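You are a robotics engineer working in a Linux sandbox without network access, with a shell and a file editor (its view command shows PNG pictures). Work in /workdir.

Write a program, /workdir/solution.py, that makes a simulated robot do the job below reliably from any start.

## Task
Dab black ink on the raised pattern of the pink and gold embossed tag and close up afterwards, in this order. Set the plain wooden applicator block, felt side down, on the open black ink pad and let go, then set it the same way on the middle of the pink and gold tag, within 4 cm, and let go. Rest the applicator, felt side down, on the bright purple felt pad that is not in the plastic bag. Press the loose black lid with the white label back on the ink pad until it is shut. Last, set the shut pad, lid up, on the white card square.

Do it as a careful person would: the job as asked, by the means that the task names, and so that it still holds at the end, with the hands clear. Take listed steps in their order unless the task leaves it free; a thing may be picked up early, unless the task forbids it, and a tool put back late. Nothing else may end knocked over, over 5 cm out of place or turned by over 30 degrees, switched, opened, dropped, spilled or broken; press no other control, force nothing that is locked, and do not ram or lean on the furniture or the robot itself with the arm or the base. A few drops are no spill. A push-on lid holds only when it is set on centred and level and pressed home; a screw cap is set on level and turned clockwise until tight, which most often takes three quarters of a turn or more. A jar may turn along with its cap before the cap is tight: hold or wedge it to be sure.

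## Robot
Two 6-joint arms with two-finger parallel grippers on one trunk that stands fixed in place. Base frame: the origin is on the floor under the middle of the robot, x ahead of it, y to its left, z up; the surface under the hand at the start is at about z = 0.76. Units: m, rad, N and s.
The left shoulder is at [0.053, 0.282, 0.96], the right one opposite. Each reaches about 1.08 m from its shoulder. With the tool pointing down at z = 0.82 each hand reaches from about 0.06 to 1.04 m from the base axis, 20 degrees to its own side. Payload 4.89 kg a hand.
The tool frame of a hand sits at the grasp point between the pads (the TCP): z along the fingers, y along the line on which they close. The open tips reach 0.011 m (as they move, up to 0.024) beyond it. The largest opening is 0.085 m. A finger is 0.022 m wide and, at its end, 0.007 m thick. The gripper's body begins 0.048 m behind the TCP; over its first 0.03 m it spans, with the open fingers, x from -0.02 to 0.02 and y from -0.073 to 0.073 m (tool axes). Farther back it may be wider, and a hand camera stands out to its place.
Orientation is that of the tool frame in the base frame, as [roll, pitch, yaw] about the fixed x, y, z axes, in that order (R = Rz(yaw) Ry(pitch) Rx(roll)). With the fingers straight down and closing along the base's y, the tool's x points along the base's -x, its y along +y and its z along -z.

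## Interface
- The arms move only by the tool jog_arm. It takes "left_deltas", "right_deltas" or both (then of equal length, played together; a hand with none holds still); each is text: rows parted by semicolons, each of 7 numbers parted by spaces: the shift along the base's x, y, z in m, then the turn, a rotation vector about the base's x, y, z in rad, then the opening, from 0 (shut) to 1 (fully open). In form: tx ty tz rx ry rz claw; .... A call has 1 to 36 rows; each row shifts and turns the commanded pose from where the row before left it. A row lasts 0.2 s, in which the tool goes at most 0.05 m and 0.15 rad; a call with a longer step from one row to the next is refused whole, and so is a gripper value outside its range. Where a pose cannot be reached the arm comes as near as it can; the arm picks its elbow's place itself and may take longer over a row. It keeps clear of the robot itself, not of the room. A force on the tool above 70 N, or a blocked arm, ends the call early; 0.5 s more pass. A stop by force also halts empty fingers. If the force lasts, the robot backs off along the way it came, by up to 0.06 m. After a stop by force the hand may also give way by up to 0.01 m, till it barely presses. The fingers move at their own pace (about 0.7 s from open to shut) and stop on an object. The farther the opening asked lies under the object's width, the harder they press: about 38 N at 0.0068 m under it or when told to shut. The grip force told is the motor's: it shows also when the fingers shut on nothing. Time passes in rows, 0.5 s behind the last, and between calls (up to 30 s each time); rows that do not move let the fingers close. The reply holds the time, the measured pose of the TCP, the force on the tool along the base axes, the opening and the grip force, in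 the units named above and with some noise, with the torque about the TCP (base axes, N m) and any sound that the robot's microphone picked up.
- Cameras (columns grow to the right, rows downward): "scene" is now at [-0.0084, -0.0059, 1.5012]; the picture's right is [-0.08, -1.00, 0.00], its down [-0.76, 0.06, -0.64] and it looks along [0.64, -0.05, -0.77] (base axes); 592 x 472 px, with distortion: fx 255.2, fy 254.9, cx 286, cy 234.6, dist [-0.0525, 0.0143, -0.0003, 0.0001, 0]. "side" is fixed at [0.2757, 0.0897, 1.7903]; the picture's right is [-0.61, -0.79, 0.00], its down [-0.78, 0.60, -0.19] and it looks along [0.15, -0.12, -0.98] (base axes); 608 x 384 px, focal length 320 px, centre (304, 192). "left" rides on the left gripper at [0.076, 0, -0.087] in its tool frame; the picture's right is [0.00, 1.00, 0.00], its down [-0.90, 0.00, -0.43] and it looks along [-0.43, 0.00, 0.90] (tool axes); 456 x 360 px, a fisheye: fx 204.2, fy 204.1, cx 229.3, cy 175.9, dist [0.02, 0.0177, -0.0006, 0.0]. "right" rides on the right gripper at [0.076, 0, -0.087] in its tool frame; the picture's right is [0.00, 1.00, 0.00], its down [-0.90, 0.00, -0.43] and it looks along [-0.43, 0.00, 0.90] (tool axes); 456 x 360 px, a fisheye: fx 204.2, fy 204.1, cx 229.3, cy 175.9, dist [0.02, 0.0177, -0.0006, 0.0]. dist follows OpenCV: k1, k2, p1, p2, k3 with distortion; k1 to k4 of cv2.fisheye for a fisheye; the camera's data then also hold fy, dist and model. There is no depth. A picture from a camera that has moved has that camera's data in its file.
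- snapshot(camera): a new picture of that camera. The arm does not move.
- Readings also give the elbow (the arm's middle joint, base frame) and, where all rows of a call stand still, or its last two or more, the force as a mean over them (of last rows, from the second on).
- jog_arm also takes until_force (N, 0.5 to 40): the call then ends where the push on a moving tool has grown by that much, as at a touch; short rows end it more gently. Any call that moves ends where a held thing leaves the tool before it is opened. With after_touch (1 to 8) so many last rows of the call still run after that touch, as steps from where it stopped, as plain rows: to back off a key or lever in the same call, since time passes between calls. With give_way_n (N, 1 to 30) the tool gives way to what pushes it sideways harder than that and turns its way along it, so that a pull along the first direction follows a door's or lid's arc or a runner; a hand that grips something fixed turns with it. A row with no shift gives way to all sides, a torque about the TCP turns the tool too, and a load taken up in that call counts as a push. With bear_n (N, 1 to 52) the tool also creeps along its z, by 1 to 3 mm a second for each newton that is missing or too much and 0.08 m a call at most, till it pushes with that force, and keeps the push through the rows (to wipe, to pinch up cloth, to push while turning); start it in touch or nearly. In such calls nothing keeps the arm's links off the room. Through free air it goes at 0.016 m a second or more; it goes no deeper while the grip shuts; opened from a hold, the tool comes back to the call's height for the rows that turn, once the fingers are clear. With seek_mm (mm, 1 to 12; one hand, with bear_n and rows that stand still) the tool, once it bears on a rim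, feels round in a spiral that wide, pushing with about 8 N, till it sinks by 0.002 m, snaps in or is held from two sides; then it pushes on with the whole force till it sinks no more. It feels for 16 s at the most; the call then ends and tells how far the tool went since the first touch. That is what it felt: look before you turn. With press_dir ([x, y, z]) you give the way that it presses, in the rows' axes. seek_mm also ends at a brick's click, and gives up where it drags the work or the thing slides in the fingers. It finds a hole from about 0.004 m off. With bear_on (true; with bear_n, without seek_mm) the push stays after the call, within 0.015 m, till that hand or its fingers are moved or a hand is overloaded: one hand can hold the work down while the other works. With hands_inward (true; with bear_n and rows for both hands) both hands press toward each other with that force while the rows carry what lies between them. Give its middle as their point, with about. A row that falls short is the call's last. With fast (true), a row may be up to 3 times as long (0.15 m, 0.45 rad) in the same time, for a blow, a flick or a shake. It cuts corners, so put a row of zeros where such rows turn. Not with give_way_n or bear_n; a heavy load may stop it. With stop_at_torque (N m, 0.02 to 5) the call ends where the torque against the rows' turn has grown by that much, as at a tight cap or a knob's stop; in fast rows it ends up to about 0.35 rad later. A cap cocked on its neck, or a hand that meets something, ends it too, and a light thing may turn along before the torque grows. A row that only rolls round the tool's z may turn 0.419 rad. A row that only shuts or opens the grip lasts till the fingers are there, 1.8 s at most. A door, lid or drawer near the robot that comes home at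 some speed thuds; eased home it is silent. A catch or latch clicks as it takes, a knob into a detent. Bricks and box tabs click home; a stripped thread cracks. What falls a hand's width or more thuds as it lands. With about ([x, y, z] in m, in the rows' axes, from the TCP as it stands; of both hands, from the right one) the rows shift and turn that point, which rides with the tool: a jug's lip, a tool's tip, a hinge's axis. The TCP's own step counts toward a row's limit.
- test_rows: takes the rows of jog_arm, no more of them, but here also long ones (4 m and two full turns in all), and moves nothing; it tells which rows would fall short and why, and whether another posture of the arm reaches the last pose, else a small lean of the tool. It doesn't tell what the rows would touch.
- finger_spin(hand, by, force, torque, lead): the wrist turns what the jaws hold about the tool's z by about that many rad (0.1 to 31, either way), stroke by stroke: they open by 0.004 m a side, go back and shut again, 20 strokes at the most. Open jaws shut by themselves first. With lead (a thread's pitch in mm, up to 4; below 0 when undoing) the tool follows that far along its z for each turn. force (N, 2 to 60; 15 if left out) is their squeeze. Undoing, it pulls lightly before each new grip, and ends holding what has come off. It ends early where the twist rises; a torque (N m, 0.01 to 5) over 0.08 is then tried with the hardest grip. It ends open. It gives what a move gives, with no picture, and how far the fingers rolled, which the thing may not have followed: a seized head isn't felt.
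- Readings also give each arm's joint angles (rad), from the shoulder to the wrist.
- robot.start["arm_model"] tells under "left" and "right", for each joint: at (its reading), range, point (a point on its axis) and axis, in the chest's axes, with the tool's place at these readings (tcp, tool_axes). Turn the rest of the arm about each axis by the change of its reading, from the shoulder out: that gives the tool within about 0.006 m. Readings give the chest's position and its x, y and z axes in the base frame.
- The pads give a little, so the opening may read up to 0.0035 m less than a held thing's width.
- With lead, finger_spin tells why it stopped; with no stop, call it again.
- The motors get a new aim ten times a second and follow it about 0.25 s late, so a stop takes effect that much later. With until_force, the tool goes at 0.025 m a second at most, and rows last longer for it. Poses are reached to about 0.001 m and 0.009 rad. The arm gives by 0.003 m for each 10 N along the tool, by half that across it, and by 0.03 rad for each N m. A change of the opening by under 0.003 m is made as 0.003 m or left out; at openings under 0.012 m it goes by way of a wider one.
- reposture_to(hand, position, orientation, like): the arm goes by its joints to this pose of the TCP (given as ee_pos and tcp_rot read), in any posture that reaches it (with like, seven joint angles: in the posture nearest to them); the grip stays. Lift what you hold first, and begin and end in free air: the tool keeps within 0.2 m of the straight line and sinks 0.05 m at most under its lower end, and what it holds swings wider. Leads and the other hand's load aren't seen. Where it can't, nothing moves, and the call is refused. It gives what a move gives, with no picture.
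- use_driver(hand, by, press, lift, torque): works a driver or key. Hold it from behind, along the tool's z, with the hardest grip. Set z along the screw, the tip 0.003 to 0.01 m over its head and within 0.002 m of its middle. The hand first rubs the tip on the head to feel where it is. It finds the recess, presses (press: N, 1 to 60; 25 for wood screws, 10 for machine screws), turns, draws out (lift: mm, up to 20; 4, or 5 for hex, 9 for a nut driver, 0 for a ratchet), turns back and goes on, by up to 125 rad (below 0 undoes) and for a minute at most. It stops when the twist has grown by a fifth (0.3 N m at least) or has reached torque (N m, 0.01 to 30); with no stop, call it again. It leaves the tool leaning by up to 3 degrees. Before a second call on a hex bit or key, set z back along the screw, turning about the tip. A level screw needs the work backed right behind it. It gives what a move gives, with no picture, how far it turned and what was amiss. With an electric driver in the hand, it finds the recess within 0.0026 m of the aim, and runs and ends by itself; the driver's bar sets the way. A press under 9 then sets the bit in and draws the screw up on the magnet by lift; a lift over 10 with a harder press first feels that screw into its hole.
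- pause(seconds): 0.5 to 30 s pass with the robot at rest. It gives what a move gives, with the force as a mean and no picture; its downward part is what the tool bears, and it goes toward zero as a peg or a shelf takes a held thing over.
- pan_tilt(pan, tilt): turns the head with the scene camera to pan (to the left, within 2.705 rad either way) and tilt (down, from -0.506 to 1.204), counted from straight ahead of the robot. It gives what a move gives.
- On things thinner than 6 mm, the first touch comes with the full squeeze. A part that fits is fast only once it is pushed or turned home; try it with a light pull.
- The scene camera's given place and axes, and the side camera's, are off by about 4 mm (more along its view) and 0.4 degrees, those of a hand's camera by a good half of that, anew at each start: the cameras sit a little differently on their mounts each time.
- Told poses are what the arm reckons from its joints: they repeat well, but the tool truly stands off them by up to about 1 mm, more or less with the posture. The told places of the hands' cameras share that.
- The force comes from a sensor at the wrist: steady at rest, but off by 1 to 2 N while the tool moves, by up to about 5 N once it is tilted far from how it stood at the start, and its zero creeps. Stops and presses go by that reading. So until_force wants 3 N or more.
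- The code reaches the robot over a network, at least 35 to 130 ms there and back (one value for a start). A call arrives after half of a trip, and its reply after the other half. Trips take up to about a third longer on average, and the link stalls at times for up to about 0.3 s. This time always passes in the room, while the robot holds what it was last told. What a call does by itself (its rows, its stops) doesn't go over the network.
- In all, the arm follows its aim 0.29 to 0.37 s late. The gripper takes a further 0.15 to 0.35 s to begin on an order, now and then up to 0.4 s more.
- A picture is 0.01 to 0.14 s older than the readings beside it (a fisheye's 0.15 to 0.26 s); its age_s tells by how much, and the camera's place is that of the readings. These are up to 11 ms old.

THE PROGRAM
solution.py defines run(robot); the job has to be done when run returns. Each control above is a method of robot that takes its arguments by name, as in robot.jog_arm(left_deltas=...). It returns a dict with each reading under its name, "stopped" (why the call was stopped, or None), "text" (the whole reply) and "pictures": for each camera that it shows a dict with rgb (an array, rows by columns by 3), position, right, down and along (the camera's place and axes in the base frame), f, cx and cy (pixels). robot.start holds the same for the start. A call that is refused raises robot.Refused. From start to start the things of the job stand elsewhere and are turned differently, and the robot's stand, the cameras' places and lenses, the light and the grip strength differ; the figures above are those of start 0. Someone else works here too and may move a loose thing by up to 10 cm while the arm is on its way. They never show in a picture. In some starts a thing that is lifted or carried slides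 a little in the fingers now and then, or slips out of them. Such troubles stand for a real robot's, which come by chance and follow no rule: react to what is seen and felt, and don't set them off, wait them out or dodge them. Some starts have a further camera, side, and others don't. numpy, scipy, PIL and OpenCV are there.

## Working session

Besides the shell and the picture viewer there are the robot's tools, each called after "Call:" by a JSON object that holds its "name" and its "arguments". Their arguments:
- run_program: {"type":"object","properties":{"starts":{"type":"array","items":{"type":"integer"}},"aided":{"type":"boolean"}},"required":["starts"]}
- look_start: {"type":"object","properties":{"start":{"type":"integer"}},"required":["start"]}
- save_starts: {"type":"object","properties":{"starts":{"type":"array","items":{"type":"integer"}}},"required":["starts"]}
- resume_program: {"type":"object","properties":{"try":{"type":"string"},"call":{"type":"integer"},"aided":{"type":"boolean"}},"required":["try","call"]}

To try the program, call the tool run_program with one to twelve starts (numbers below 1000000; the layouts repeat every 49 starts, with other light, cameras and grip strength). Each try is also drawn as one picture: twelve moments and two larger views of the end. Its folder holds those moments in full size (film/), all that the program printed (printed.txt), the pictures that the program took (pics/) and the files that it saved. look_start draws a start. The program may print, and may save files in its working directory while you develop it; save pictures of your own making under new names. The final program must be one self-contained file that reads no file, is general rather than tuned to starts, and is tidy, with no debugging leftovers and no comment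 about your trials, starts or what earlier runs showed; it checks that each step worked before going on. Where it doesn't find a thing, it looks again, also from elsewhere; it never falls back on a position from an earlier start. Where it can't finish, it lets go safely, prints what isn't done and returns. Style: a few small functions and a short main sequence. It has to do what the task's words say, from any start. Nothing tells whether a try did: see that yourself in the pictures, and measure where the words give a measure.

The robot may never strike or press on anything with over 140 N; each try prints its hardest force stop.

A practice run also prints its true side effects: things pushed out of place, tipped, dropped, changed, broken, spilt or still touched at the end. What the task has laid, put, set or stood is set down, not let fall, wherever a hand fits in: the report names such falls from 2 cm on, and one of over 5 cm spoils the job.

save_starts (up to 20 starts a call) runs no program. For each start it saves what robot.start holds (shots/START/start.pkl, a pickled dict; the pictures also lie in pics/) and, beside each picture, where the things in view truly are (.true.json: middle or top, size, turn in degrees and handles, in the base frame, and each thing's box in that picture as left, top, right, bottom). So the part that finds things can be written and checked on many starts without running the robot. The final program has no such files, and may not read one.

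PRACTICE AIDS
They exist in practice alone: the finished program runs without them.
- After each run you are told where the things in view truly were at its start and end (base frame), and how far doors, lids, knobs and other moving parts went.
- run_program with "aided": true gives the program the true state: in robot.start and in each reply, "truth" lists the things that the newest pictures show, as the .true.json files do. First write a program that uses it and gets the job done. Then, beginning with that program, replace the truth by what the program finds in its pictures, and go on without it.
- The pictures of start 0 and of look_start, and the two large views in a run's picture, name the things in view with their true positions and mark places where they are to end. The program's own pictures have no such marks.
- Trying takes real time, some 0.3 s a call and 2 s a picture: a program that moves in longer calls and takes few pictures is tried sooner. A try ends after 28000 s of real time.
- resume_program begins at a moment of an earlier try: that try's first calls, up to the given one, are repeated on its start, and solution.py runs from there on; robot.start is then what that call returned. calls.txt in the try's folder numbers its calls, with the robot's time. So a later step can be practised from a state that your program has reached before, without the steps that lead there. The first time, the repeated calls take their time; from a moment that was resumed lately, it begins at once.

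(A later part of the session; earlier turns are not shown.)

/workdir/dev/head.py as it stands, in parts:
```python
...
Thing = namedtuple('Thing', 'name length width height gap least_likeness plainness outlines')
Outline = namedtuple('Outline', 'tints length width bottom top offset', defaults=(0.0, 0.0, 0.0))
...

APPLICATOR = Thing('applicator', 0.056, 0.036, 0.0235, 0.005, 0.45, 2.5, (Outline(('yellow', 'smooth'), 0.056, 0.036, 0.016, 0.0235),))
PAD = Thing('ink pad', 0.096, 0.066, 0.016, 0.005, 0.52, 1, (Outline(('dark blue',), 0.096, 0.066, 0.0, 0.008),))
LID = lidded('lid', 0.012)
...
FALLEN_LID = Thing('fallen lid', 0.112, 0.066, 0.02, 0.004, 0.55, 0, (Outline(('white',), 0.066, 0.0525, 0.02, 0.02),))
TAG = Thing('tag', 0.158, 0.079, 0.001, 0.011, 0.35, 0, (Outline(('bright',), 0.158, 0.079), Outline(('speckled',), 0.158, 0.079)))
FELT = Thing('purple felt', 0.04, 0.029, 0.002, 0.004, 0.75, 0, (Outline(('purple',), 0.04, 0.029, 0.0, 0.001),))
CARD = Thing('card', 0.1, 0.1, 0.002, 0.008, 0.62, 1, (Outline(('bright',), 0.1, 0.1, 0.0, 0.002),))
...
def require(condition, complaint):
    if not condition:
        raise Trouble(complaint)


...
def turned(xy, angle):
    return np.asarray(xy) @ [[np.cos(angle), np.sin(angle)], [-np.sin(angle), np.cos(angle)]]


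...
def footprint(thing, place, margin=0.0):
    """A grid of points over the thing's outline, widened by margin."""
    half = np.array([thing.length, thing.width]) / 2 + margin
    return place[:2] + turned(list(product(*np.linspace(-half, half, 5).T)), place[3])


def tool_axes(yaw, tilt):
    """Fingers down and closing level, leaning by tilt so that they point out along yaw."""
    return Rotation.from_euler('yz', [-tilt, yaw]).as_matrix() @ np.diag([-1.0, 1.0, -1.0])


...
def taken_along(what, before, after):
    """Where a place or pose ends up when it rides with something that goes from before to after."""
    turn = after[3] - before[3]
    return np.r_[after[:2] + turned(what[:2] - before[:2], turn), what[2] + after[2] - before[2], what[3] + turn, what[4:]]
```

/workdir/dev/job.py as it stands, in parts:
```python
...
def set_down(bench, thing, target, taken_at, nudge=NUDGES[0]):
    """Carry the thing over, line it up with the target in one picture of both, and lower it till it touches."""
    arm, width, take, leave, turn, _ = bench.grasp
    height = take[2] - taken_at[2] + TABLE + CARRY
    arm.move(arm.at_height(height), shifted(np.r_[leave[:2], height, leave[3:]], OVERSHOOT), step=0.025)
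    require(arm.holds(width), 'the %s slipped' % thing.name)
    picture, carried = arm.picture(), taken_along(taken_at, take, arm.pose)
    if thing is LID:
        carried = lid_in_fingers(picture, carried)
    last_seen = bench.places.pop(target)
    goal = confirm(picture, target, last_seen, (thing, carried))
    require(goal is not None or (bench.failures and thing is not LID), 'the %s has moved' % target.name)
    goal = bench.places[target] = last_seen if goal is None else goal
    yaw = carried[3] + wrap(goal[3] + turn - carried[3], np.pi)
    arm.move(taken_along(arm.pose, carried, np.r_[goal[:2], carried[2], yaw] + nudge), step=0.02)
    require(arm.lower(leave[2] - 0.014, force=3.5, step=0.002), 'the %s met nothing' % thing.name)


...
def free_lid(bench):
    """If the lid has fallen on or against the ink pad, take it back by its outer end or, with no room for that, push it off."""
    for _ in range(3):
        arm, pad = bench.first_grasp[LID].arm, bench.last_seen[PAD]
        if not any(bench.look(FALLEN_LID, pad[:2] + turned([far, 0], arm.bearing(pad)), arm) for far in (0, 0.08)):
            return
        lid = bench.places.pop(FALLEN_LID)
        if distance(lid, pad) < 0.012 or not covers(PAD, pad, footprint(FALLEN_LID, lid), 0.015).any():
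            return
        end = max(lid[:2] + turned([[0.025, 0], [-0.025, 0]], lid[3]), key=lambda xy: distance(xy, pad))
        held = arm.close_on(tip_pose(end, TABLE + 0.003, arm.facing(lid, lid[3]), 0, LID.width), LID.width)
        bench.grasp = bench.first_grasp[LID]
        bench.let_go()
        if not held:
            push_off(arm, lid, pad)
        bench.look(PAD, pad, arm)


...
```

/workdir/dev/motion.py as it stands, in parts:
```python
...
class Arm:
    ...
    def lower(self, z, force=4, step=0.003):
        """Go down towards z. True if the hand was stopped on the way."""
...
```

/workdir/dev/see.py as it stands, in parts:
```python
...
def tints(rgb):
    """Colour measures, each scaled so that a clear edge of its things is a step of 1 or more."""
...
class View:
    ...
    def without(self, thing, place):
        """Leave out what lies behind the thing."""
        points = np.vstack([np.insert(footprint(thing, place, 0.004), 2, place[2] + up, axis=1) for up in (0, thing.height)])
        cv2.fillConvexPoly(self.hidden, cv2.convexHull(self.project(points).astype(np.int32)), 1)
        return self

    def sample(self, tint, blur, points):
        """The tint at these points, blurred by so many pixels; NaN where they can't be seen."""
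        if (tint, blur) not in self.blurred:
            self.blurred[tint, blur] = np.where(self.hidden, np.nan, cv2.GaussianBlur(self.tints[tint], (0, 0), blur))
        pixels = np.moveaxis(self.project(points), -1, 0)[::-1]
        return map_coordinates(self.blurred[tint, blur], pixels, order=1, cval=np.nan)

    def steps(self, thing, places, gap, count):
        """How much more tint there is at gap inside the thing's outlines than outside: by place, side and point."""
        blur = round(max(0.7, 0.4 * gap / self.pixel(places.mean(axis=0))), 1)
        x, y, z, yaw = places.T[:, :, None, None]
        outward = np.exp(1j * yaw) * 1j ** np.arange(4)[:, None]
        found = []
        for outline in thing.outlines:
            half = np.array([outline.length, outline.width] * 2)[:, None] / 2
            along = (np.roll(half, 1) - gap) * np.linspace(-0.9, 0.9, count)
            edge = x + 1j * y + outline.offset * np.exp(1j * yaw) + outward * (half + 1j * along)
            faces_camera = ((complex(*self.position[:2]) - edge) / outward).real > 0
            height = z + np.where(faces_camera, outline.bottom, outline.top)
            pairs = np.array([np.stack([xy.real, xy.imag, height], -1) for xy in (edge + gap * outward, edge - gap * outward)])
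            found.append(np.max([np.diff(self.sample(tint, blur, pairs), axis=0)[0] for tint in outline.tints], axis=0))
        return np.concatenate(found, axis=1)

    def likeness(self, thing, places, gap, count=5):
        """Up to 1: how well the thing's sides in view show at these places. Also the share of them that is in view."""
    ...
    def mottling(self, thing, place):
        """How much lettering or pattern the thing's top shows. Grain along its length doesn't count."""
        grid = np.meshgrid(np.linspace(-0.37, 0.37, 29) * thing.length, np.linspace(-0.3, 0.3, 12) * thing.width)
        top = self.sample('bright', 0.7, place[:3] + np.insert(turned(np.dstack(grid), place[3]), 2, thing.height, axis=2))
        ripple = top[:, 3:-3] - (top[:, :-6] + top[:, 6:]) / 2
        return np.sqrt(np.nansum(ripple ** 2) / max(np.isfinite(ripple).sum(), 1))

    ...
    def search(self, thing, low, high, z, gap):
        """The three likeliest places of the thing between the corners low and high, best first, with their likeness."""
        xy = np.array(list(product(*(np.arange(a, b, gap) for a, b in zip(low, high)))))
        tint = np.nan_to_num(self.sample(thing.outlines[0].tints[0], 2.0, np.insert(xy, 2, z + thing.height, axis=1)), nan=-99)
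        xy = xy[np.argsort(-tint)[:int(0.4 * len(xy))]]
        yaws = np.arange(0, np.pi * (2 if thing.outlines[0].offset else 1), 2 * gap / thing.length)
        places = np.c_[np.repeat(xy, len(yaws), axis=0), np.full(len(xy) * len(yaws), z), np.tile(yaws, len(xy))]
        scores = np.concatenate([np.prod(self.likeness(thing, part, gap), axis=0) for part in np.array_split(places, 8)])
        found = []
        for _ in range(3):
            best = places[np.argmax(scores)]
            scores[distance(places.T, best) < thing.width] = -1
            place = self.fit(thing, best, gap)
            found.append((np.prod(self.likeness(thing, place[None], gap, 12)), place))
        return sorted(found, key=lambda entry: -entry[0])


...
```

```bash
cd /workdir/dev; python3 - <<'EOF'
def sub(f, a, b):
    s = open(f).read(); assert s.count(a) == 1, (f, a); open(f, 'w').write(s.replace(a, b))
sub('head.py', "APPLICATOR = Thing('applicator', 0.056, 0.036, 0.0235, 0.005, 0.45, 2.5, (Outline(('yellow', 'smooth'), 0.056, 0.036, 0.016, 0.0235),))",
 "APPLICATOR = Thing('applicator', 0.056, 0.036, 0.0235, 0.005, 0.45, 2.5,\n                   (Outline(('yellow', 'smooth'), 0.056, 0.036, 0.016, 0.0235),))")
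sub('head.py', "TAG = Thing('tag', 0.158, 0.079, 0.001, 0.011, 0.35, 0, (Outline(('bright',), 0.158, 0.079), Outline(('speckled',), 0.158, 0.079)))",
 "TAG = Thing('tag', 0.158, 0.079, 0.001, 0.011, 0.35, 0,\n            (Outline(('bright',), 0.158, 0.079), Outline(('speckled',), 0.158, 0.079)))")
sub('head.py', """    turn = after[3] - before[3]
    return np.r_[after[:2] + turned(what[:2] - before[:2], turn), what[2] + after[2] - before[2], what[3] + turn, what[4:]]""",
"""    rise, turn = after[2:4] - before[2:4]
    return np.r_[after[:2] + turned(what[:2] - before[:2], turn), what[2] + rise, what[3] + turn, what[4:]]""")
sub('head.py', """def tool_axes(yaw, tilt):""", """def at_level(xy, z):
    return np.insert(xy, 2, z, axis=-1)


def tool_axes(yaw, tilt):""")
sub('see.py', "points = np.vstack([np.insert(footprint(thing, place, 0.004), 2, place[2] + up, axis=1) for up in (0, thing.height)])",
 "points = np.vstack([at_level(footprint(thing, place, 0.004), place[2] + up) for up in (0, thing.height)])")
sub('see.py', "pairs = np.array([np.stack([xy.real, xy.imag, height], -1) for xy in (edge + gap * outward, edge - gap * outward)])\n            found.append(np.max([np.diff(self.sample(tint, blur, pairs), axis=0)[0] for tint in outline.tints], axis=0))",
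 "pairs = np.array([np.dstack_(xy) for xy in ()])")
s = open('see.py').read()
s = s.replace("pairs = np.array([np.dstack_(xy) for xy in ()])",
"""outside, inside = (np.stack([xy.real, xy.imag, height], -1)
                               for xy in (edge + gap * outward, edge - gap * outward))
            found.append(np.max([self.sample(tint, blur, inside) - self.sample(tint, blur, outside)
                                 for tint in outline.tints], axis=0))""")
open('see.py', 'w').write(s)
sub('see.py', "top = self.sample('bright', 0.7, place[:3] + np.insert(turned(np.dstack(grid), place[3]), 2, thing.height, axis=2))",
 "top = self.sample('bright', 0.7, place[:3] + at_level(turned(np.dstack(grid), place[3]), thing.height))")
sub('see.py', "tint = np.nan_to_num(self.sample(thing.outlines[0].tints[0], 2.0, np.insert(xy, 2, z + thing.height, axis=1)), nan=-99)",
 "tint = np.nan_to_num(self.sample(thing.outlines[0].tints[0], 2.0, at_level(xy, z + thing.height)), nan=-99)")
sub('see.py', "scores = np.concatenate([np.prod(self.likeness(thing, part, gap), axis=0) for part in np.array_split(places, 8)])",
 "scores = np.hstack([np.prod(self.likeness(thing, part, gap), axis=0) for part in np.array_split(places, 8)])")
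sub('job.py', '"""If the lid has fallen on or against the ink pad, take it back by its outer end or, with no room for that, push it off."""',
 '"""If the lid has fallen on or against the ink pad, take it back by its outer end, or else push it off."""')
sub('job.py', """    require(arm.lower(leave[2] - 0.014, force=3.5, step=0.002), 'the %s met nothing' % thing.name)""",
"""    touched = arm.lower(leave[2] + 0.005, force=3.5) or arm.lower(leave[2] - 0.014, force=3.5, step=0.001)
    require(touched, 'the %s met nothing' % thing.name)""")
EOF
awk 'length>120 {print FILENAME": "FNR": "length": "$0}' head.py see.py motion.py job.py; ./build.sh dev; cat t_rec2.py | head -30; cat lib.py | head -30
```

```text
from lib import *
from multiprocessing import Pool
np.set_printoptions(suppress=True,linewidth=160,precision=2)
TH=[BY[k] for k in sys.argv[1].split(',')]
def one(a):
    name,R=a; out=[]; seen=set()
    for r in R:
        p=r['pic']
        if r['fn']!='recognise' or p['n'] in seen: continue
        seen.add(p['n']); v=view(p); near=np.array(r['args'][0][:2]); ap=S.true_place(S.APPLICATOR,p['truth']); lid=S.true_place(S.LID,p['truth'])
        for th in TH:
            t=S.true_place(th,p['truth'])
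            if t is None: continue
            z=t[2] if S.distance(t,near)<0.1 else .76
            covered=th in(S.PAD,S.TAG,S.FELT,S.CARD) and any(o is not None and S.distance(o,t)<0.06 for o in (ap,lid))
            shut=S.distance(lid,S.true_place(S.PAD,p['truth']))<0.02
            if th is S.SHUT_PAD and not shut or th is S.LID and shut: continue
            got=False
            for sc,pl in v.search(th,near-.12,near+.12,z,th.gap):
                if sc<0.2: continue
                mo=v.mottling(th,pl); sc-=th.plainness*mo; d=S.distance(pl,t); ok=d<0.012 and not(th is S.PAD and shut); dup=got; got|=ok
                if d<0.012 and (dup or covered and not (th is S.PAD and shut)): continue
                out.append((th.name,name[9:],p['n'],ok,round(float(sc),2),round(float(mo),2),round(S.distance(t,near)*1e3),round(d*1e3)))
            if not got and not covered and S.distance(t,near)<0.08: out.append((th.name,name[9:],p['n'],True,0,0,round(S.distance(t,near)*1e3),-1))
    return out
if __name__=='__main__':
  cv2.setNumThreads(0); A=sum(Pool(2).map(one,list(runs(*sys.argv[2:]))),[])
  for th in TH:
    T=[a[1:] for a in A if a[0]==th.name and a[3] and a[6]<80]; F=[a[1:] for a in A if a[0]==th.name and not a[3]]
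    f=lambda L:' '.join('%s:%d(%.2f m%.2f n%d d%d)'%(a[0],a[1],*a[3:]) for a in L[:7])
import sys,pickle,time,types,warnings; sys.path.insert(0,'/workdir/dev')
from data import *
from cam import sheet,save
import cv2
from scipy.spatial.transform import Rotation
def load():
    src=''.join(open('/workdir/dev/'+f).read()+'\n' for f in ('head.py','see.py','motion.py','job.py','wrap.py'))
    S=types.ModuleType('S'); exec(src,S.__dict__); return S
S=load(); BY={t.name:t for t in (S.APPLICATOR,S.PAD,S.LID,S.SHUT_PAD,S.TAG,S.FELT,S.CARD,S.SHEET,S.FALLEN_LID)}
def view(p):
    c=p['cam']
    if c=='scene': return S.View(p)
    return S.View(p).without_hand()
def draw(im,v,th,pl,col,k=1):
    for o in th.outlines:
        c=pl[:2]+S.turned(np.array([[1,1],[1,-1],[-1,-1],[-1,1]])*[o.length/2,o.width/2]+[o.offset,0],pl[3])
        c=np.concatenate([np.linspace(a,b,6) for a,b in zip(c,np.roll(c,-1,0))])
        cv2.polylines(im,[(((v.project(np.c_[c,np.full(len(c),pl[2]+o.top)])+.5)*k-.5)*16).astype(np.int32)],True,col,1,cv2.LINE_AA,4)
```

Call:
{"name": "run_program", "arguments": {"starts": [224,225,226,227,228,229,230,231,232,233], "aided": true}}

```text
start 224: the program ran to its end; ended at 270 s after 108 calls; force stops 0; side effects: none; picture: runs/045_start224/film.png
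truly, at the start (base frame, m): wooden ink applicator middle [0.761, 0.106, 0.773], turned 40.0 degrees; black ink pad middle [0.621, -0.237, 0.768], turned -113.0 degrees; inked embossed tag middle [0.46, 0.238, 0.761], turned 63.0 degrees; purple felt pad middle [0.916, 0.124, 0.761], its own corners [[0.891, 0.131, 0.761], [0.916, 0.103, 0.761], [0.936, 0.113, 0.761], [0.918, 0.147, 0.761]], 100% lying open; white mount board square middle [0.455, -0.357, 0.761], turned -166.0 degrees; fluted lid middle [0.671, 0.339, 0.78], turned -120.0 degrees; embossing powder jar middle [0.671, 0.339, 0.771], turned -120.0 degrees; stained craft sheet middle [0.748, 0.125, 0.761], its own corners [[0.602, 0.226, 0.76], [0.616, 0.006, 0.76], [0.894, 0.024, 0.76], [0.88, 0.244, 0.76]], 100% lying open; speckled grey felt pad middle [0.826, 0.245, 0.762], its own corners [[0.803, 0.261, 0.761], [0.804, 0.232, 0.762], [0.848, 0.229, 0.762], [0.848, 0.258, 0.761]], 100% lying open; green felt pad middle [0.794, 0.335, 0.77], its own corners [[0.773, 0.345, 0.766], [0.789, 0.313, 0.771], [0.814, 0.323, 0.774], [0.801, 0.357, 0.77]], 100% lying open; tan felt pad middle [0.79, 0.337, 0.767], its own corners [[0.772, 0.353, 0.763], [0.784, 0.316, 0.768], [0.807, 0.323, 0.771], [0.799, 0.359, 0.766]], 100% lying open; clean felt pad middle [0.795, 0.327, 0.763], its own corners [[0.785, 0.348, 0.762], [0.771, 0.326, 0.764], [0.805, 0.306, 0.765], [0.82, 0.328, 0.762]], 100% lying open; clean felt pad middle [0.802, 0.329, 0.767], its own corners [[0.792, 0.343, 0.764], [0.789, 0.314, 0.766], [0.812, 0.314, 0.769], [0.817, 0.344, 0.769]], 100% lying open; black felt pad middle [0.844, 0.208, 0.762], its own corners [[0.825, 0.223, 0.762], [0.825, 0.195, 0.762], [0.861, 0.192, 0.762],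 [0.867, 0.222, 0.762]], 100% lying open; foil tape roll middle [0.756, 0.397, 0.768], turned -90.0 degrees; magenta felt pad middle [0.807, 0.359, 0.765], its own corners [[0.798, 0.372, 0.762], [0.785, 0.352, 0.762], [0.817, 0.344, 0.767], [0.829, 0.366, 0.768]], 100% lying open
truly, at the end (base frame, m): wooden ink applicator middle [0.921, 0.122, 0.776], turned 126.0 degrees; black ink pad middle [0.455, -0.356, 0.77], turned -165.0 degrees; inked embossed tag middle [0.46, 0.237, 0.761], turned 63.0 degrees; purple felt pad middle [0.916, 0.124, 0.761], its own corners [[0.891, 0.132, 0.763], [0.914, 0.102, 0.761], [0.935, 0.112, 0.761], [0.918, 0.146, 0.761]], 100% lying open; white mount board square middle [0.455, -0.357, 0.761], turned -166.0 degrees; ink pad lid middle [0.455, -0.356, 0.777], turned -166.0 degrees; fluted lid middle [0.671, 0.339, 0.78], turned -120.0 degrees; embossing powder jar middle [0.671, 0.339, 0.771], turned -120.0 degrees
truly, parts that move: upper die slides from 0 (shut) to 38 (open) mm: -0 at the start, -0 to -0 on the way, -0 at the end; press lever turns from 0 (shut) to 80 (open) degrees: -0 at the start, -0 to -0 on the way, -0 at the end; heat tool switch slides from 0 (shut) to 10 (open) mm: 0 at the start, 0 to 0 on the way, 0 at the end

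start 225: the program ran to its end; ended at 241 s after 105 calls; force stops 0; side effects: none; picture: runs/045_start225/film.png
truly, at the start (base frame, m): wooden ink applicator middle [0.674, 0.142, 0.773], turned 124.0 degrees; black ink pad middle [0.636, -0.233, 0.768], turned 93.0 degrees; inked embossed tag middle [0.434, 0.346, 0.761], turned -116.0 degrees; purple felt pad middle [0.916, 0.074, 0.761], its own corners [[0.891, 0.081, 0.761], [0.916, 0.053, 0.761], [0.936, 0.063, 0.761], [0.918, 0.097, 0.761]], 100% lying open; white mount board square middle [0.361, -0.19, 0.761], turned 151.0 degrees; ink pad lid middle [0.47, -0.05, 0.766], turned -90.0 degrees; lamp head middle [0.785, 0.348, 1.303], turned to -0.0 degrees (shut -30.0, open 30.0); fluted lid middle [0.671, 0.289, 0.78], turned -120.0 degrees; embossing powder jar middle [0.671, 0.289, 0.771], turned -120.0 degrees; foil tape roll middle [0.756, 0.347, 0.768], turned -90.0 degrees; embossed silver tag middle [0.805, -0.149, 0.761], turned -82.0 degrees; green felt pad middle [0.794, 0.285, 0.77], its own corners [[0.773, 0.295, 0.766], [0.789, 0.263, 0.771], [0.813, 0.273, 0.774], [0.801, 0.307, 0.77]], 100% lying open; tan felt pad middle [0.79, 0.287, 0.767], its own corners [[0.772, 0.303, 0.763], [0.784, 0.266, 0.768], [0.807, 0.273, 0.771], [0.799, 0.309, 0.766]], 100% lying open; magenta felt pad middle [0.807, 0.309, 0.765], its own corners [[0.798, 0.322, 0.762], [0.785, 0.302, 0.762], [0.817, 0.294, 0.767], [0.829, 0.316, 0.768]], 100% lying open; clean felt pad middle [0.802, 0.279, 0.767], its own corners [[0.792, 0.293, 0.764], [0.789, 0.264, 0.766], [0.812, 0.264, 0.769], [0.817, 0.294, 0.769]], 100% lying open; clean felt pad middle [0.795, 0.277, 0.763], its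 own corners [[0.785, 0.298, 0.762], [0.771, 0.276, 0.764], [0.805, 0.256, 0.765], [0.82, 0.278, 0.762]], 100% lying open
truly, at the end (base frame, m): wooden ink applicator middle [0.916, 0.071, 0.771], turned 128.0 degrees; black ink pad middle [0.357, -0.19, 0.77], turned 61.0 degrees; inked embossed tag middle [0.434, 0.346, 0.761], turned -116.0 degrees; purple felt pad middle [0.933, 0.086, 0.763], its own corners [[0.916, 0.099, 0.763], [0.931, 0.064, 0.761], [0.951, 0.073, 0.763], [0.935, 0.108, 0.763]], 100% lying open; white mount board square middle [0.361, -0.19, 0.761], turned 151.0 degrees; ink pad lid middle [0.357, -0.19, 0.777], turned -119.0 degrees; fluted lid middle [0.671, 0.289, 0.78], turned -120.0 degrees
truly, parts that move: lamp head turns from -30 (shut) to 30 (open) degrees: -0 at the start, -0 to -0 on the way, -0 at the end; upper die slides from 0 (shut) to 38 (open) mm: -0 at the start, -0 to -0 on the way, -0 at the end; press lever turns from 0 (shut) to 80 (open) degrees: -0 at the start, -0 to -0 on the way, -0 at the end; heat tool switch slides from 0 (shut) to 10 (open) mm: 0 at the start, 0 to 0 on the way, 0 at the end

start 226: the program ran to its end; ended at 218 s after 97 calls; force stops 0; side effects: none; picture: runs/045_start226/film.png
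truly, at the start (base frame, m): wooden ink applicator middle [0.986, 0.068, 0.773], turned -84.0 degrees; black ink pad middle [0.629, -0.256, 0.768], turned 119.0 degrees; inked embossed tag middle [0.498, 0.313, 0.761], turned 172.0 degrees; purple felt pad middle [0.916, 0.074, 0.761], its own corners [[0.891, 0.081, 0.761], [0.916, 0.053, 0.761], [0.936, 0.063, 0.761], [0.918, 0.097, 0.761]], 100% lying open; white mount board square middle [0.438, -0.184, 0.761], turned -24.0 degrees; fluted lid middle [0.671, 0.289, 0.78], turned -120.0 degrees; embossing powder jar middle [0.671, 0.289, 0.771], turned -120.0 degrees; green felt pad middle [0.794, 0.285, 0.77], its own corners [[0.773, 0.295, 0.766], [0.789, 0.263, 0.771], [0.813, 0.273, 0.774], [0.801, 0.307, 0.77]], 100% lying open; tan felt pad middle [0.79, 0.287, 0.767], its own corners [[0.772, 0.303, 0.763], [0.784, 0.266, 0.768], [0.807, 0.273, 0.771], [0.799, 0.309, 0.766]], 100% lying open; foil tape roll middle [0.756, 0.347, 0.768], turned -90.0 degrees; clean felt pad middle [0.802, 0.279, 0.767], its own corners [[0.792, 0.293, 0.764], [0.789, 0.264, 0.766], [0.812, 0.264, 0.769], [0.817, 0.294, 0.769]], 100% lying open; clean felt pad middle [0.795, 0.277, 0.763], its own corners [[0.785, 0.298, 0.762], [0.771, 0.276, 0.764], [0.805, 0.256, 0.765], [0.82, 0.278, 0.762]], 100% lying open; magenta felt pad middle [0.807, 0.309, 0.765], its own corners [[0.798, 0.322, 0.762], [0.785, 0.302, 0.762], [0.817, 0.294, 0.767], [0.829, 0.316, 0.768]], 100% lying open; speckled grey felt pad middle [0.826, 0.195, 0.762], its own corners [[0.803, 0.211, 0.761], [0.804, 0.182, 0.762], [0.848, 0.18, 0.762], [0.848, 0.208, 0.761]], 100% lying open; stained craft sheet middle [0.748, 0.075, 0.76], its own corners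 [[0.602, 0.176, 0.76], [0.616, -0.044, 0.76], [0.894, -0.026, 0.76], [0.88, 0.194, 0.76]], 100% lying open; clear plastic bag middle [0.843, 0.31, 0.766]
truly, at the end (base frame, m): wooden ink applicator middle [0.916, 0.069, 0.776], turned -51.0 degrees; black ink pad middle [0.437, -0.184, 0.77], turned -114.0 degrees; inked embossed tag middle [0.498, 0.313, 0.761], turned 172.0 degrees; purple felt pad middle [0.916, 0.074, 0.762], its own corners [[0.891, 0.081, 0.763], [0.917, 0.052, 0.761], [0.936, 0.063, 0.761], [0.917, 0.097, 0.762]], 100% lying open; white mount board square middle [0.438, -0.184, 0.761], turned -24.0 degrees; ink pad lid middle [0.437, -0.184, 0.777], turned -115.0 degrees; fluted lid middle [0.671, 0.289, 0.78], turned -120.0 degrees
truly, parts that move: upper die slides from 0 (shut) to 38 (open) mm: -0 at the start, -0 to -0 on the way, -0 at the end; press lever turns from 0 (shut) to 80 (open) degrees: -0 at the start, -0 to -0 on the way, -0 at the end; heat tool switch slides from 0 (shut) to 10 (open) mm: 0 at the start, 0 to 0 on the way, 0 at the end

start 227: the program ran to its end; ended at 282 s after 122 calls; force stops 0; side effects: none; picture: runs/045_start227/film.png
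truly, at the start (base frame, m): wooden ink applicator middle [0.77, 0.178, 0.773], turned -35.0 degrees; black ink pad middle [0.641, 0.012, 0.768], turned 15.0 degrees; inked embossed tag middle [0.378, 0.231, 0.761], turned -19.0 degrees; purple felt pad middle [0.916, 0.174, 0.761], its own corners [[0.891, 0.181, 0.761], [0.916, 0.153, 0.761], [0.936, 0.163, 0.761], [0.918, 0.197, 0.761]], 100% lying open; white mount board square middle [0.532, -0.25, 0.761], turned -133.0 degrees; fluted lid middle [0.671, 0.389, 0.78], turned -120.0 degrees; embossing powder jar middle [0.671, 0.389, 0.771], turned -120.0 degrees; green felt pad middle [0.794, 0.385, 0.77], its own corners [[0.773, 0.395, 0.766], [0.789, 0.363, 0.771], [0.814, 0.373, 0.774], [0.801, 0.407, 0.77]], 100% lying open; upper die middle [0.812, -0.335, 0.848], slid to -0.0 (shut 0.0, open 0.038); tan felt pad middle [0.79, 0.387, 0.767], its own corners [[0.772, 0.403, 0.763], [0.784, 0.366, 0.768], [0.807, 0.373, 0.771], [0.799, 0.409, 0.766]], 100% lying open; clean felt pad middle [0.795, 0.377, 0.763], its own corners [[0.785, 0.398, 0.762], [0.771, 0.376, 0.764], [0.805, 0.356, 0.765], [0.82, 0.378, 0.762]], 100% lying open; clean felt pad middle [0.802, 0.379, 0.767], its own corners [[0.792, 0.393, 0.764], [0.789, 0.364, 0.766], [0.812, 0.364, 0.769], [0.817, 0.394, 0.769]], 100% lying open; foil tape roll middle [0.756, 0.447, 0.768], turned -90.0 degrees; stained craft sheet middle [0.748, 0.175, 0.761], its own corners [[0.602, 0.276, 0.76], [0.616, 0.056, 0.76], [0.894, 0.074, 0.76], [0.88, 0.294, 0.76]], 100% lying open; speckled grey felt pad middle [0.826, 0.295, 0.762], its own corners [[0.803, 0.311, 0.761], [0.804, 0.282, 0.762], [0.848, 0.28, 0.762], [0.848, 0.308, 0.761]], 100% lying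 open; smooth foil tag middle [0.83, -0.161, 0.761], turned -94.0 degrees
truly, at the end (base frame, m): wooden ink applicator middle [0.915, 0.17, 0.776], turned -50.0 degrees; black ink pad middle [0.534, -0.257, 0.77], turned 47.0 degrees; inked embossed tag middle [0.378, 0.231, 0.761], turned -19.0 degrees; purple felt pad middle [0.917, 0.175, 0.761], its own corners [[0.892, 0.182, 0.761], [0.917, 0.153, 0.761], [0.936, 0.163, 0.761], [0.918, 0.197, 0.761]], 100% lying open; white mount board square middle [0.532, -0.25, 0.761], turned -133.0 degrees; ink pad lid middle [0.534, -0.257, 0.777], turned -134.0 degrees; fluted lid middle [0.671, 0.389, 0.78], turned -120.0 degrees; embossing powder jar middle [0.671, 0.389, 0.771], turned -120.0 degrees
truly, parts that move: upper die slides from 0 (shut) to 38 (open) mm: -0 at the start, -0 to -0 on the way, -0 at the end; press lever turns from 0 (shut) to 80 (open) degrees: -0 at the start, -0 to -0 on the way, -0 at the end
Could not set the applicator on the ink pad: stopped in row 17 (left hand): the held thing left the tool; the commanded pose is now the measured one

start 228: the program ran to its end; ended at 267 s after 107 calls; force stops 0; side effects: none; picture: runs/045_start228/film.png
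truly, at the start (base frame, m): wooden ink applicator middle [0.693, 0.194, 0.773], turned 6.0 degrees; black ink pad middle [0.596, -0.069, 0.768], turned 25.0 degrees; inked embossed tag middle [0.468, 0.207, 0.761], turned -63.0 degrees; purple felt pad middle [0.916, 0.174, 0.761], its own corners [[0.891, 0.181, 0.761], [0.916, 0.153, 0.761], [0.936, 0.163, 0.761], [0.918, 0.197, 0.761]], 100% lying open; white mount board square middle [0.494, -0.23, 0.761], turned -75.0 degrees; fluted lid middle [0.671, 0.389, 0.78], turned -120.0 degrees; embossing powder jar middle [0.671, 0.389, 0.771], turned -120.0 degrees; foil tape roll middle [0.756, 0.447, 0.768], turned -90.0 degrees; lamp head middle [0.785, 0.448, 1.303], turned to -0.0 degrees (shut -30.0, open 30.0); green felt pad middle [0.794, 0.385, 0.77], its own corners [[0.773, 0.395, 0.766], [0.789, 0.363, 0.771], [0.814, 0.373, 0.774], [0.801, 0.407, 0.77]], 100% lying open; tan felt pad middle [0.79, 0.387, 0.767], its own corners [[0.772, 0.403, 0.763], [0.784, 0.366, 0.768], [0.807, 0.373, 0.771], [0.799, 0.409, 0.766]], 100% lying open; clean felt pad middle [0.802, 0.379, 0.767], its own corners [[0.792, 0.393, 0.764], [0.789, 0.364, 0.766], [0.812, 0.364, 0.769], [0.817, 0.394, 0.769]], 100% lying open; clean felt pad middle [0.795, 0.377, 0.763], its own corners [[0.785, 0.398, 0.762], [0.771, 0.376, 0.764], [0.805, 0.356, 0.765], [0.82, 0.378, 0.762]], 100% lying open; magenta felt pad middle [0.807, 0.409, 0.765], its own corners [[0.798, 0.422, 0.762], [0.785, 0.402, 0.762], [0.817, 0.394, 0.767], [0.829, 0.416, 0.768]], 100% lying open; clear plastic bag middle [0.843, 0.41, 0.766]; pink felt pad middle [0.836, 0.409, 0.762], its own corners [[0.814, 0.418, 0.762], [0.819, 0.393, 0.762], [0.857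, 0.4, 0.762], [0.854, 0.426, 0.763]], 100% lying open
truly, at the end (base frame, m): wooden ink applicator middle [0.921, 0.173, 0.776], turned 127.0 degrees; black ink pad middle [0.493, -0.23, 0.77], turned 16.0 degrees; inked embossed tag middle [0.468, 0.207, 0.761], turned -63.0 degrees; purple felt pad middle [0.917, 0.174, 0.762], its own corners [[0.893, 0.183, 0.764], [0.915, 0.153, 0.763], [0.936, 0.162, 0.761], [0.92, 0.197, 0.761]], 100% lying open; white mount board square middle [0.494, -0.23, 0.761], turned -75.0 degrees; ink pad lid middle [0.493, -0.23, 0.777], turned -165.0 degrees; fluted lid middle [0.671, 0.389, 0.78], turned -120.0 degrees; embossing powder jar middle [0.671, 0.389, 0.771], turned -120.0 degrees
truly, parts that move: lamp head turns from -30 (shut) to 30 (open) degrees: -0 at the start, -0 to -0 on the way, -0 at the end; press lever turns from 0 (shut) to 80 (open) degrees: -0 at the start, -0 to -0 on the way, -0 at the end; upper die slides from 0 (shut) to 38 (open) mm: -0 at the start, -0 to -0 on the way, -0 at the end; heat tool switch slides from 0 (shut) to 10 (open) mm: 0 at the start, 0 to 0 on the way, 0 at the end

start 229: the program ran to its end; ended at 246 s after 106 calls; force stops 0; side effects: none; picture: runs/045_start229/film.png
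truly, at the start (base frame, m): wooden ink applicator middle [0.611, 0.132, 0.773], turned -101.0 degrees; black ink pad middle [0.561, -0.002, 0.768], turned -95.0 degrees; inked embossed tag middle [0.4, 0.396, 0.761], turned 111.0 degrees; purple felt pad middle [0.866, 0.174, 0.761], its own corners [[0.841, 0.181, 0.761], [0.866, 0.153, 0.761], [0.886, 0.163, 0.761], [0.868, 0.197, 0.761]], 100% lying open; white mount board square middle [0.482, -0.303, 0.761], turned -52.0 degrees; embossed silver tag middle [0.755, -0.049, 0.761], turned -82.0 degrees; smooth foil tag middle [0.78, -0.161, 0.761], turned -94.0 degrees; fluted lid middle [0.621, 0.389, 0.78], turned -120.0 degrees; upper die middle [0.762, -0.335, 0.848], slid to -0.0 (shut 0.0, open 0.038); press lever middle [0.818, -0.335, 0.997], turned to -0.0 degrees (shut 0.0, open 80.0); embossing powder jar middle [0.621, 0.389, 0.771], turned -120.0 degrees; lamp head middle [0.735, 0.448, 1.303], turned to -0.0 degrees (shut -30.0, open 30.0); stained craft sheet middle [0.698, 0.175, 0.761], its own corners [[0.552, 0.276, 0.76], [0.566, 0.056, 0.762], [0.844, 0.074, 0.76], [0.83, 0.294, 0.76]], 100% lying open; embossing press middle [0.77, -0.335, 0.837], turned -90.0 degrees; green felt pad middle [0.744, 0.385, 0.77], its own corners [[0.723, 0.395, 0.766], [0.739, 0.363, 0.771], [0.764, 0.373, 0.774], [0.751, 0.407, 0.77]], 100% lying open; tan felt pad middle [0.74, 0.387, 0.767], its own corners [[0.722, 0.403, 0.763], [0.734, 0.366, 0.768], [0.757, 0.373, 0.771], [0.749, 0.409, 0.766]], 100% lying open
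truly, at the end (base frame, m): wooden ink applicator middle [0.87, 0.173, 0.776], turned -52.0 degrees; black ink pad middle [0.481, -0.304, 0.77], turned -141.0 degrees; inked embossed tag middle [0.401, 0.396, 0.761], turned 111.0 degrees; purple felt pad middle [0.866, 0.174, 0.761], its own corners [[0.841, 0.181, 0.761], [0.866, 0.153, 0.761], [0.885, 0.163, 0.761], [0.867, 0.197, 0.761]], 100% lying open; white mount board square middle [0.482, -0.303, 0.761], turned -52.0 degrees; ink pad lid middle [0.481, -0.304, 0.777], turned -141.0 degrees; fluted lid middle [0.621, 0.389, 0.78], turned -120.0 degrees; embossing powder jar middle [0.621, 0.389, 0.771], turned -120.0 degrees; foil tape roll middle [0.706, 0.447, 0.768], turned -90.0 degrees
truly, parts that move: upper die slides from 0 (shut) to 38 (open) mm: -0 at the start, -0 to -0 on the way, -0 at the end; press lever turns from 0 (shut) to 80 (open) degrees: -0 at the start, -0 to -0 on the way, -0 at the end; lamp head turns from -30 (shut) to 30 (open) degrees: -0 at the start, -0 to -0 on the way, -0 at the end

start 230: the program ran to its end; ended at 258 s after 106 calls; force stops 0; side effects: none; picture: runs/045_start230/film.png
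truly, at the start (base frame, m): wooden ink applicator middle [0.691, 0.156, 0.773], turned 13.0 degrees; black ink pad middle [0.611, -0.167, 0.768], turned -6.0 degrees; inked embossed tag middle [0.367, 0.292, 0.761], turned -67.0 degrees; purple felt pad middle [0.916, 0.124, 0.761], its own corners [[0.891, 0.131, 0.761], [0.916, 0.103, 0.761], [0.936, 0.113, 0.761], [0.918, 0.147, 0.761]], 100% lying open; white mount board square middle [0.366, -0.247, 0.761], turned -70.0 degrees; fluted lid middle [0.671, 0.339, 0.78], turned -120.0 degrees; embossing powder jar middle [0.671, 0.339, 0.771], turned -120.0 degrees; green felt pad middle [0.794, 0.335, 0.77], its own corners [[0.773, 0.345, 0.766], [0.789, 0.313, 0.771], [0.814, 0.323, 0.774], [0.801, 0.357, 0.77]], 100% lying open; tan felt pad middle [0.79, 0.337, 0.767], its own corners [[0.772, 0.353, 0.763], [0.784, 0.316, 0.768], [0.807, 0.323, 0.771], [0.799, 0.359, 0.766]], 100% lying open; foil tape roll middle [0.756, 0.397, 0.768], turned -90.0 degrees; clean felt pad middle [0.795, 0.327, 0.763], its own corners [[0.785, 0.348, 0.762], [0.771, 0.326, 0.764], [0.805, 0.306, 0.765], [0.82, 0.328, 0.762]], 100% lying open; clean felt pad middle [0.802, 0.329, 0.767], its own corners [[0.792, 0.343, 0.764], [0.789, 0.314, 0.766], [0.812, 0.314, 0.769], [0.817, 0.344, 0.769]], 100% lying open; magenta felt pad middle [0.807, 0.359, 0.765], its own corners [[0.798, 0.372, 0.762], [0.785, 0.352, 0.762], [0.817, 0.344, 0.767], [0.829, 0.366, 0.768]], 100% lying open; speckled grey felt pad middle [0.826, 0.245, 0.762], its own corners [[0.803, 0.261, 0.761], [0.804, 0.232, 0.762], [0.848, 0.23, 0.762], [0.848, 0.258, 0.761]], 100% lying open; clear plastic bag middle [0.843, 0.36, 0.766]; violet felt pad middle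 [0.844, 0.341, 0.767], its own corners [[0.823, 0.356, 0.77], [0.82, 0.326, 0.767], [0.865, 0.325, 0.765], [0.868, 0.357, 0.768]], 100% lying open
truly, at the end (base frame, m): wooden ink applicator middle [0.918, 0.119, 0.776], turned -53.0 degrees; black ink pad middle [0.366, -0.247, 0.77], turned 21.0 degrees; inked embossed tag middle [0.367, 0.291, 0.761], turned -66.0 degrees; purple felt pad middle [0.917, 0.125, 0.761], its own corners [[0.892, 0.133, 0.761], [0.916, 0.104, 0.761], [0.936, 0.114, 0.761], [0.919, 0.148, 0.761]], 100% lying open; white mount board square middle [0.366, -0.247, 0.761], turned -70.0 degrees; ink pad lid middle [0.366, -0.247, 0.777], turned -159.0 degrees; fluted lid middle [0.671, 0.339, 0.78], turned -120.0 degrees; embossing powder jar middle [0.671, 0.339, 0.771], turned -120.0 degrees
truly, parts that move: upper die slides from 0 (shut) to 38 (open) mm: -0 at the start, -0 to -0 on the way, -0 at the end; press lever turns from 0 (shut) to 80 (open) degrees: -0 at the start, -0 to -0 on the way, -0 at the end; heat tool switch slides from 0 (shut) to 10 (open) mm: 0 at the start, 0 to 0 on the way, 0 at the end

start 231: the program ran to its end; ended at 293 s after 117 calls; force stops 0; side effects: none; picture: runs/045_start231/film.png
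truly, at the start (base frame, m): wooden ink applicator middle [0.751, 0.02, 0.773], turned 175.0 degrees; black ink pad middle [0.635, -0.179, 0.768], turned 99.0 degrees; inked embossed tag middle [0.452, 0.387, 0.761], turned -25.0 degrees; purple felt pad middle [0.916, 0.124, 0.761], its own corners [[0.891, 0.131, 0.761], [0.916, 0.103, 0.761], [0.936, 0.113, 0.761], [0.918, 0.147, 0.761]], 100% lying open; white mount board square middle [0.497, -0.296, 0.761], turned -144.0 degrees; fluted lid middle [0.671, 0.339, 0.78], turned -120.0 degrees; embossing powder jar middle [0.671, 0.339, 0.771], turned -120.0 degrees; stained craft sheet middle [0.748, 0.125, 0.76], its own corners [[0.602, 0.226, 0.76], [0.616, 0.006, 0.76], [0.894, 0.024, 0.76], [0.88, 0.244, 0.76]], 100% lying open; green felt pad middle [0.794, 0.335, 0.77], its own corners [[0.773, 0.345, 0.766], [0.789, 0.313, 0.771], [0.814, 0.323, 0.774], [0.801, 0.357, 0.77]], 100% lying open; tan felt pad middle [0.79, 0.337, 0.767], its own corners [[0.772, 0.353, 0.763], [0.784, 0.316, 0.768], [0.807, 0.323, 0.771], [0.799, 0.359, 0.766]], 100% lying open; upper die middle [0.812, -0.385, 0.848], slid to -0.0 (shut 0.0, open 0.038); foil tape roll middle [0.756, 0.397, 0.768], turned -90.0 degrees; clean felt pad middle [0.795, 0.327, 0.763], its own corners [[0.785, 0.348, 0.762], [0.771, 0.326, 0.764], [0.805, 0.306, 0.765], [0.82, 0.328, 0.762]], 100% lying open; clean felt pad middle [0.802, 0.329, 0.767], its own corners [[0.792, 0.343, 0.764], [0.789, 0.314, 0.766], [0.812, 0.314, 0.769], [0.817, 0.344, 0.769]], 100% lying open; speckled grey felt pad middle [0.826, 0.245, 0.762], its own corners [[0.803, 0.261, 0.761], [0.804, 0.232, 0.762], [0.848, 0.229, 0.762], [0.848, 0.258, 0.761]], 100%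 lying open; magenta felt pad middle [0.807, 0.359, 0.765], its own corners [[0.798, 0.372, 0.762], [0.785, 0.352, 0.762], [0.817, 0.344, 0.767], [0.829, 0.366, 0.768]], 100% lying open
truly, at the end (base frame, m): wooden ink applicator middle [0.916, 0.12, 0.776], turned -51.0 degrees; black ink pad middle [0.498, -0.298, 0.77], turned 35.0 degrees; inked embossed tag middle [0.452, 0.386, 0.761], turned -25.0 degrees; purple felt pad middle [0.916, 0.124, 0.761], its own corners [[0.891, 0.132, 0.761], [0.916, 0.103, 0.761], [0.936, 0.113, 0.761], [0.918, 0.147, 0.761]], 100% lying open; white mount board square middle [0.497, -0.296, 0.761], turned -144.0 degrees; ink pad lid middle [0.498, -0.298, 0.777], turned -144.0 degrees; fluted lid middle [0.671, 0.339, 0.78], turned -120.0 degrees; embossing powder jar middle [0.671, 0.339, 0.771], turned -120.0 degrees
truly, parts that move: upper die slides from 0 (shut) to 38 (open) mm: -0 at the start, -0 to -0 on the way, -0 at the end; press lever turns from 0 (shut) to 80 (open) degrees: -0 at the start, -0 to -0 on the way, -0 at the end; heat tool switch slides from 0 (shut) to 10 (open) mm: 0 at the start, 0 to 0 on the way, 0 at the end
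Could not shut the ink pad: the left hand fell short

start 232: the program ran to its end; ended at 375 s after 142 calls; force stops 0; side effects: none; picture: runs/045_start232/film.png
truly, at the start (base frame, m): wooden ink applicator middle [0.789, 0.101, 0.773], turned 157.0 degrees; black ink pad middle [0.575, -0.221, 0.768], turned -172.0 degrees; inked embossed tag middle [0.338, 0.143, 0.761], turned -3.0 degrees; purple felt pad middle [0.916, 0.124, 0.761], its own corners [[0.891, 0.131, 0.761], [0.916, 0.103, 0.761], [0.936, 0.113, 0.761], [0.918, 0.147, 0.761]], 100% lying open; white mount board square middle [0.472, -0.358, 0.761], turned -67.0 degrees; fluted lid middle [0.671, 0.339, 0.78], turned -120.0 degrees; embossing powder jar middle [0.671, 0.339, 0.771], turned -120.0 degrees; stained craft sheet middle [0.748, 0.125, 0.761], its own corners [[0.602, 0.226, 0.76], [0.616, 0.006, 0.76], [0.894, 0.024, 0.76], [0.88, 0.244, 0.76]], 100% lying open; green felt pad middle [0.794, 0.335, 0.77], its own corners [[0.772, 0.346, 0.766], [0.789, 0.313, 0.771], [0.813, 0.323, 0.774], [0.8, 0.357, 0.77]], 100% lying open; tan felt pad middle [0.79, 0.337, 0.767], its own corners [[0.772, 0.353, 0.763], [0.784, 0.316, 0.768], [0.807, 0.323, 0.771], [0.799, 0.359, 0.766]], 100% lying open; clean felt pad middle [0.795, 0.327, 0.763], its own corners [[0.785, 0.348, 0.762], [0.771, 0.326, 0.764], [0.805, 0.307, 0.765], [0.82, 0.328, 0.762]], 100% lying open; foil tape roll middle [0.756, 0.397, 0.768], turned -90.0 degrees; clean felt pad middle [0.802, 0.329, 0.767], its own corners [[0.792, 0.343, 0.764], [0.789, 0.314, 0.766], [0.812, 0.315, 0.769], [0.817, 0.344, 0.769]], 100% lying open; speckled grey felt pad middle [0.826, 0.245, 0.762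], its own corners [[0.803, 0.261, 0.761], [0.804, 0.232, 0.762], [0.848, 0.23, 0.762], [0.848, 0.258, 0.761]], 100% lying open; magenta felt pad middle [0.807, 0.359, 0.765], its own corners [[0.798, 0.373, 0.762], [0.785, 0.352, 0.762], [0.817, 0.344, 0.767], [0.829, 0.367, 0.768]], 100% lying open; upper die middle [0.812, -0.385, 0.848], slid to -0.0 (shut 0.0, open 0.038)
truly, at the end (base frame, m): wooden ink applicator middle [0.92, 0.124, 0.776], turned -54.0 degrees; black ink pad middle [0.473, -0.363, 0.77], turned -157.0 degrees; inked embossed tag middle [0.338, 0.143, 0.761], turned -3.0 degrees; purple felt pad middle [0.916, 0.124, 0.761], its own corners [[0.891, 0.131, 0.762], [0.916, 0.103, 0.761], [0.936, 0.113, 0.761], [0.918, 0.147, 0.761]], 100% lying open; white mount board square middle [0.472, -0.358, 0.761], turned -67.0 degrees; ink pad lid middle [0.473, -0.363, 0.776], turned -157.0 degrees; fluted lid middle [0.671, 0.339, 0.78], turned -120.0 degrees; embossing powder jar middle [0.671, 0.339, 0.771], turned -120.0 degrees
truly, parts that move: upper die slides from 0 (shut) to 38 (open) mm: -0 at the start, -0 to -0 on the way, -0 at the end; press lever turns from 0 (shut) to 80 (open) degrees: -0 at the start, -0 to -0 on the way, -0 at the end; heat tool switch slides from 0 (shut) to 10 (open) mm: 0 at the start, 0 to 0 on the way, 0 at the end
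Could not set the applicator on the ink pad: the ink pad has moved

start 233: the program ran to its end; ended at 256 s after 106 calls; force stops 0; side effects: none; picture: runs/045_start233/film.png
truly, at the start (base frame, m): wooden ink applicator middle [0.861, 0.192, 0.773], turned 24.0 degrees; black ink pad middle [0.711, -0.101, 0.768], turned 92.0 degrees; inked embossed tag middle [0.493, 0.45, 0.761], turned -139.0 degrees; purple felt pad middle [0.966, 0.174, 0.761], its own corners [[0.941, 0.181, 0.761], [0.966, 0.153, 0.761], [0.986, 0.163, 0.761], [0.968, 0.197, 0.761]], 100% lying open; white mount board square middle [0.58, -0.121, 0.761], turned 62.0 degrees; ink pad lid middle [0.52, 0.05, 0.766], turned -90.0 degrees; fluted lid middle [0.721, 0.389, 0.78], turned -120.0 degrees; embossing powder jar middle [0.721, 0.389, 0.771], turned -120.0 degrees; upper die middle [0.862, -0.335, 0.848], slid to -0.0 (shut 0.0, open 0.038); foil tape roll middle [0.806, 0.447, 0.768], turned -90.0 degrees; lamp head middle [0.835, 0.447, 1.303], turned to -0.0 degrees (shut -30.0, open 30.0); embossed silver tag middle [0.855, -0.049, 0.761], turned -82.0 degrees; smooth foil tag middle [0.88, -0.161, 0.761], turned -94.0 degrees; green felt pad middle [0.844, 0.385, 0.77], its own corners [[0.823, 0.395, 0.766], [0.839, 0.363, 0.771], [0.864, 0.373, 0.774], [0.851, 0.407, 0.77]], 100% lying open; press lever middle [0.918, -0.335, 0.997], turned to -0.0 degrees (shut 0.0, open 80.0); clean felt pad middle [0.845, 0.377, 0.763], its own corners [[0.835, 0.398, 0.762], [0.821, 0.376, 0.764], [0.855, 0.356, 0.765], [0.87, 0.378, 0.762]], 100% lying open
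truly, at the end (base frame, m): wooden ink applicator middle [0.967, 0.173, 0.776], turned -51.0 degrees; black ink pad middle [0.581, -0.122, 0.77], turned 62.0 degrees; inked embossed tag middle [0.493, 0.449, 0.761], turned -139.0 degrees; purple felt pad middle [0.966, 0.174, 0.761], its own corners [[0.941, 0.181, 0.761], [0.966, 0.153, 0.761], [0.986, 0.163, 0.761], [0.968, 0.197, 0.761]], 100% lying open; white mount board square middle [0.58, -0.121, 0.761], turned 62.0 degrees; fluted lid middle [0.721, 0.389, 0.78], turned -120.0 degrees; embossing powder jar middle [0.721, 0.389, 0.771], turned -120.0 degrees
truly, parts that move: upper die slides from 0 (shut) to 38 (open) mm: -0 at the start, -0 to -0 on the way, -0 at the end; lamp head turns from -30 (shut) to 30 (open) degrees: -0 at the start, -0 to -0 on the way, -0 at the end; press lever turns from 0 (shut) to 80 (open) degrees: -0 at the start, -0 to -0 on the way, -0 at the end; heat tool switch slides from 0 (shut) to 10 (open) mm: 0 at the start, 0 to 0 on the way, 0 at the end
```

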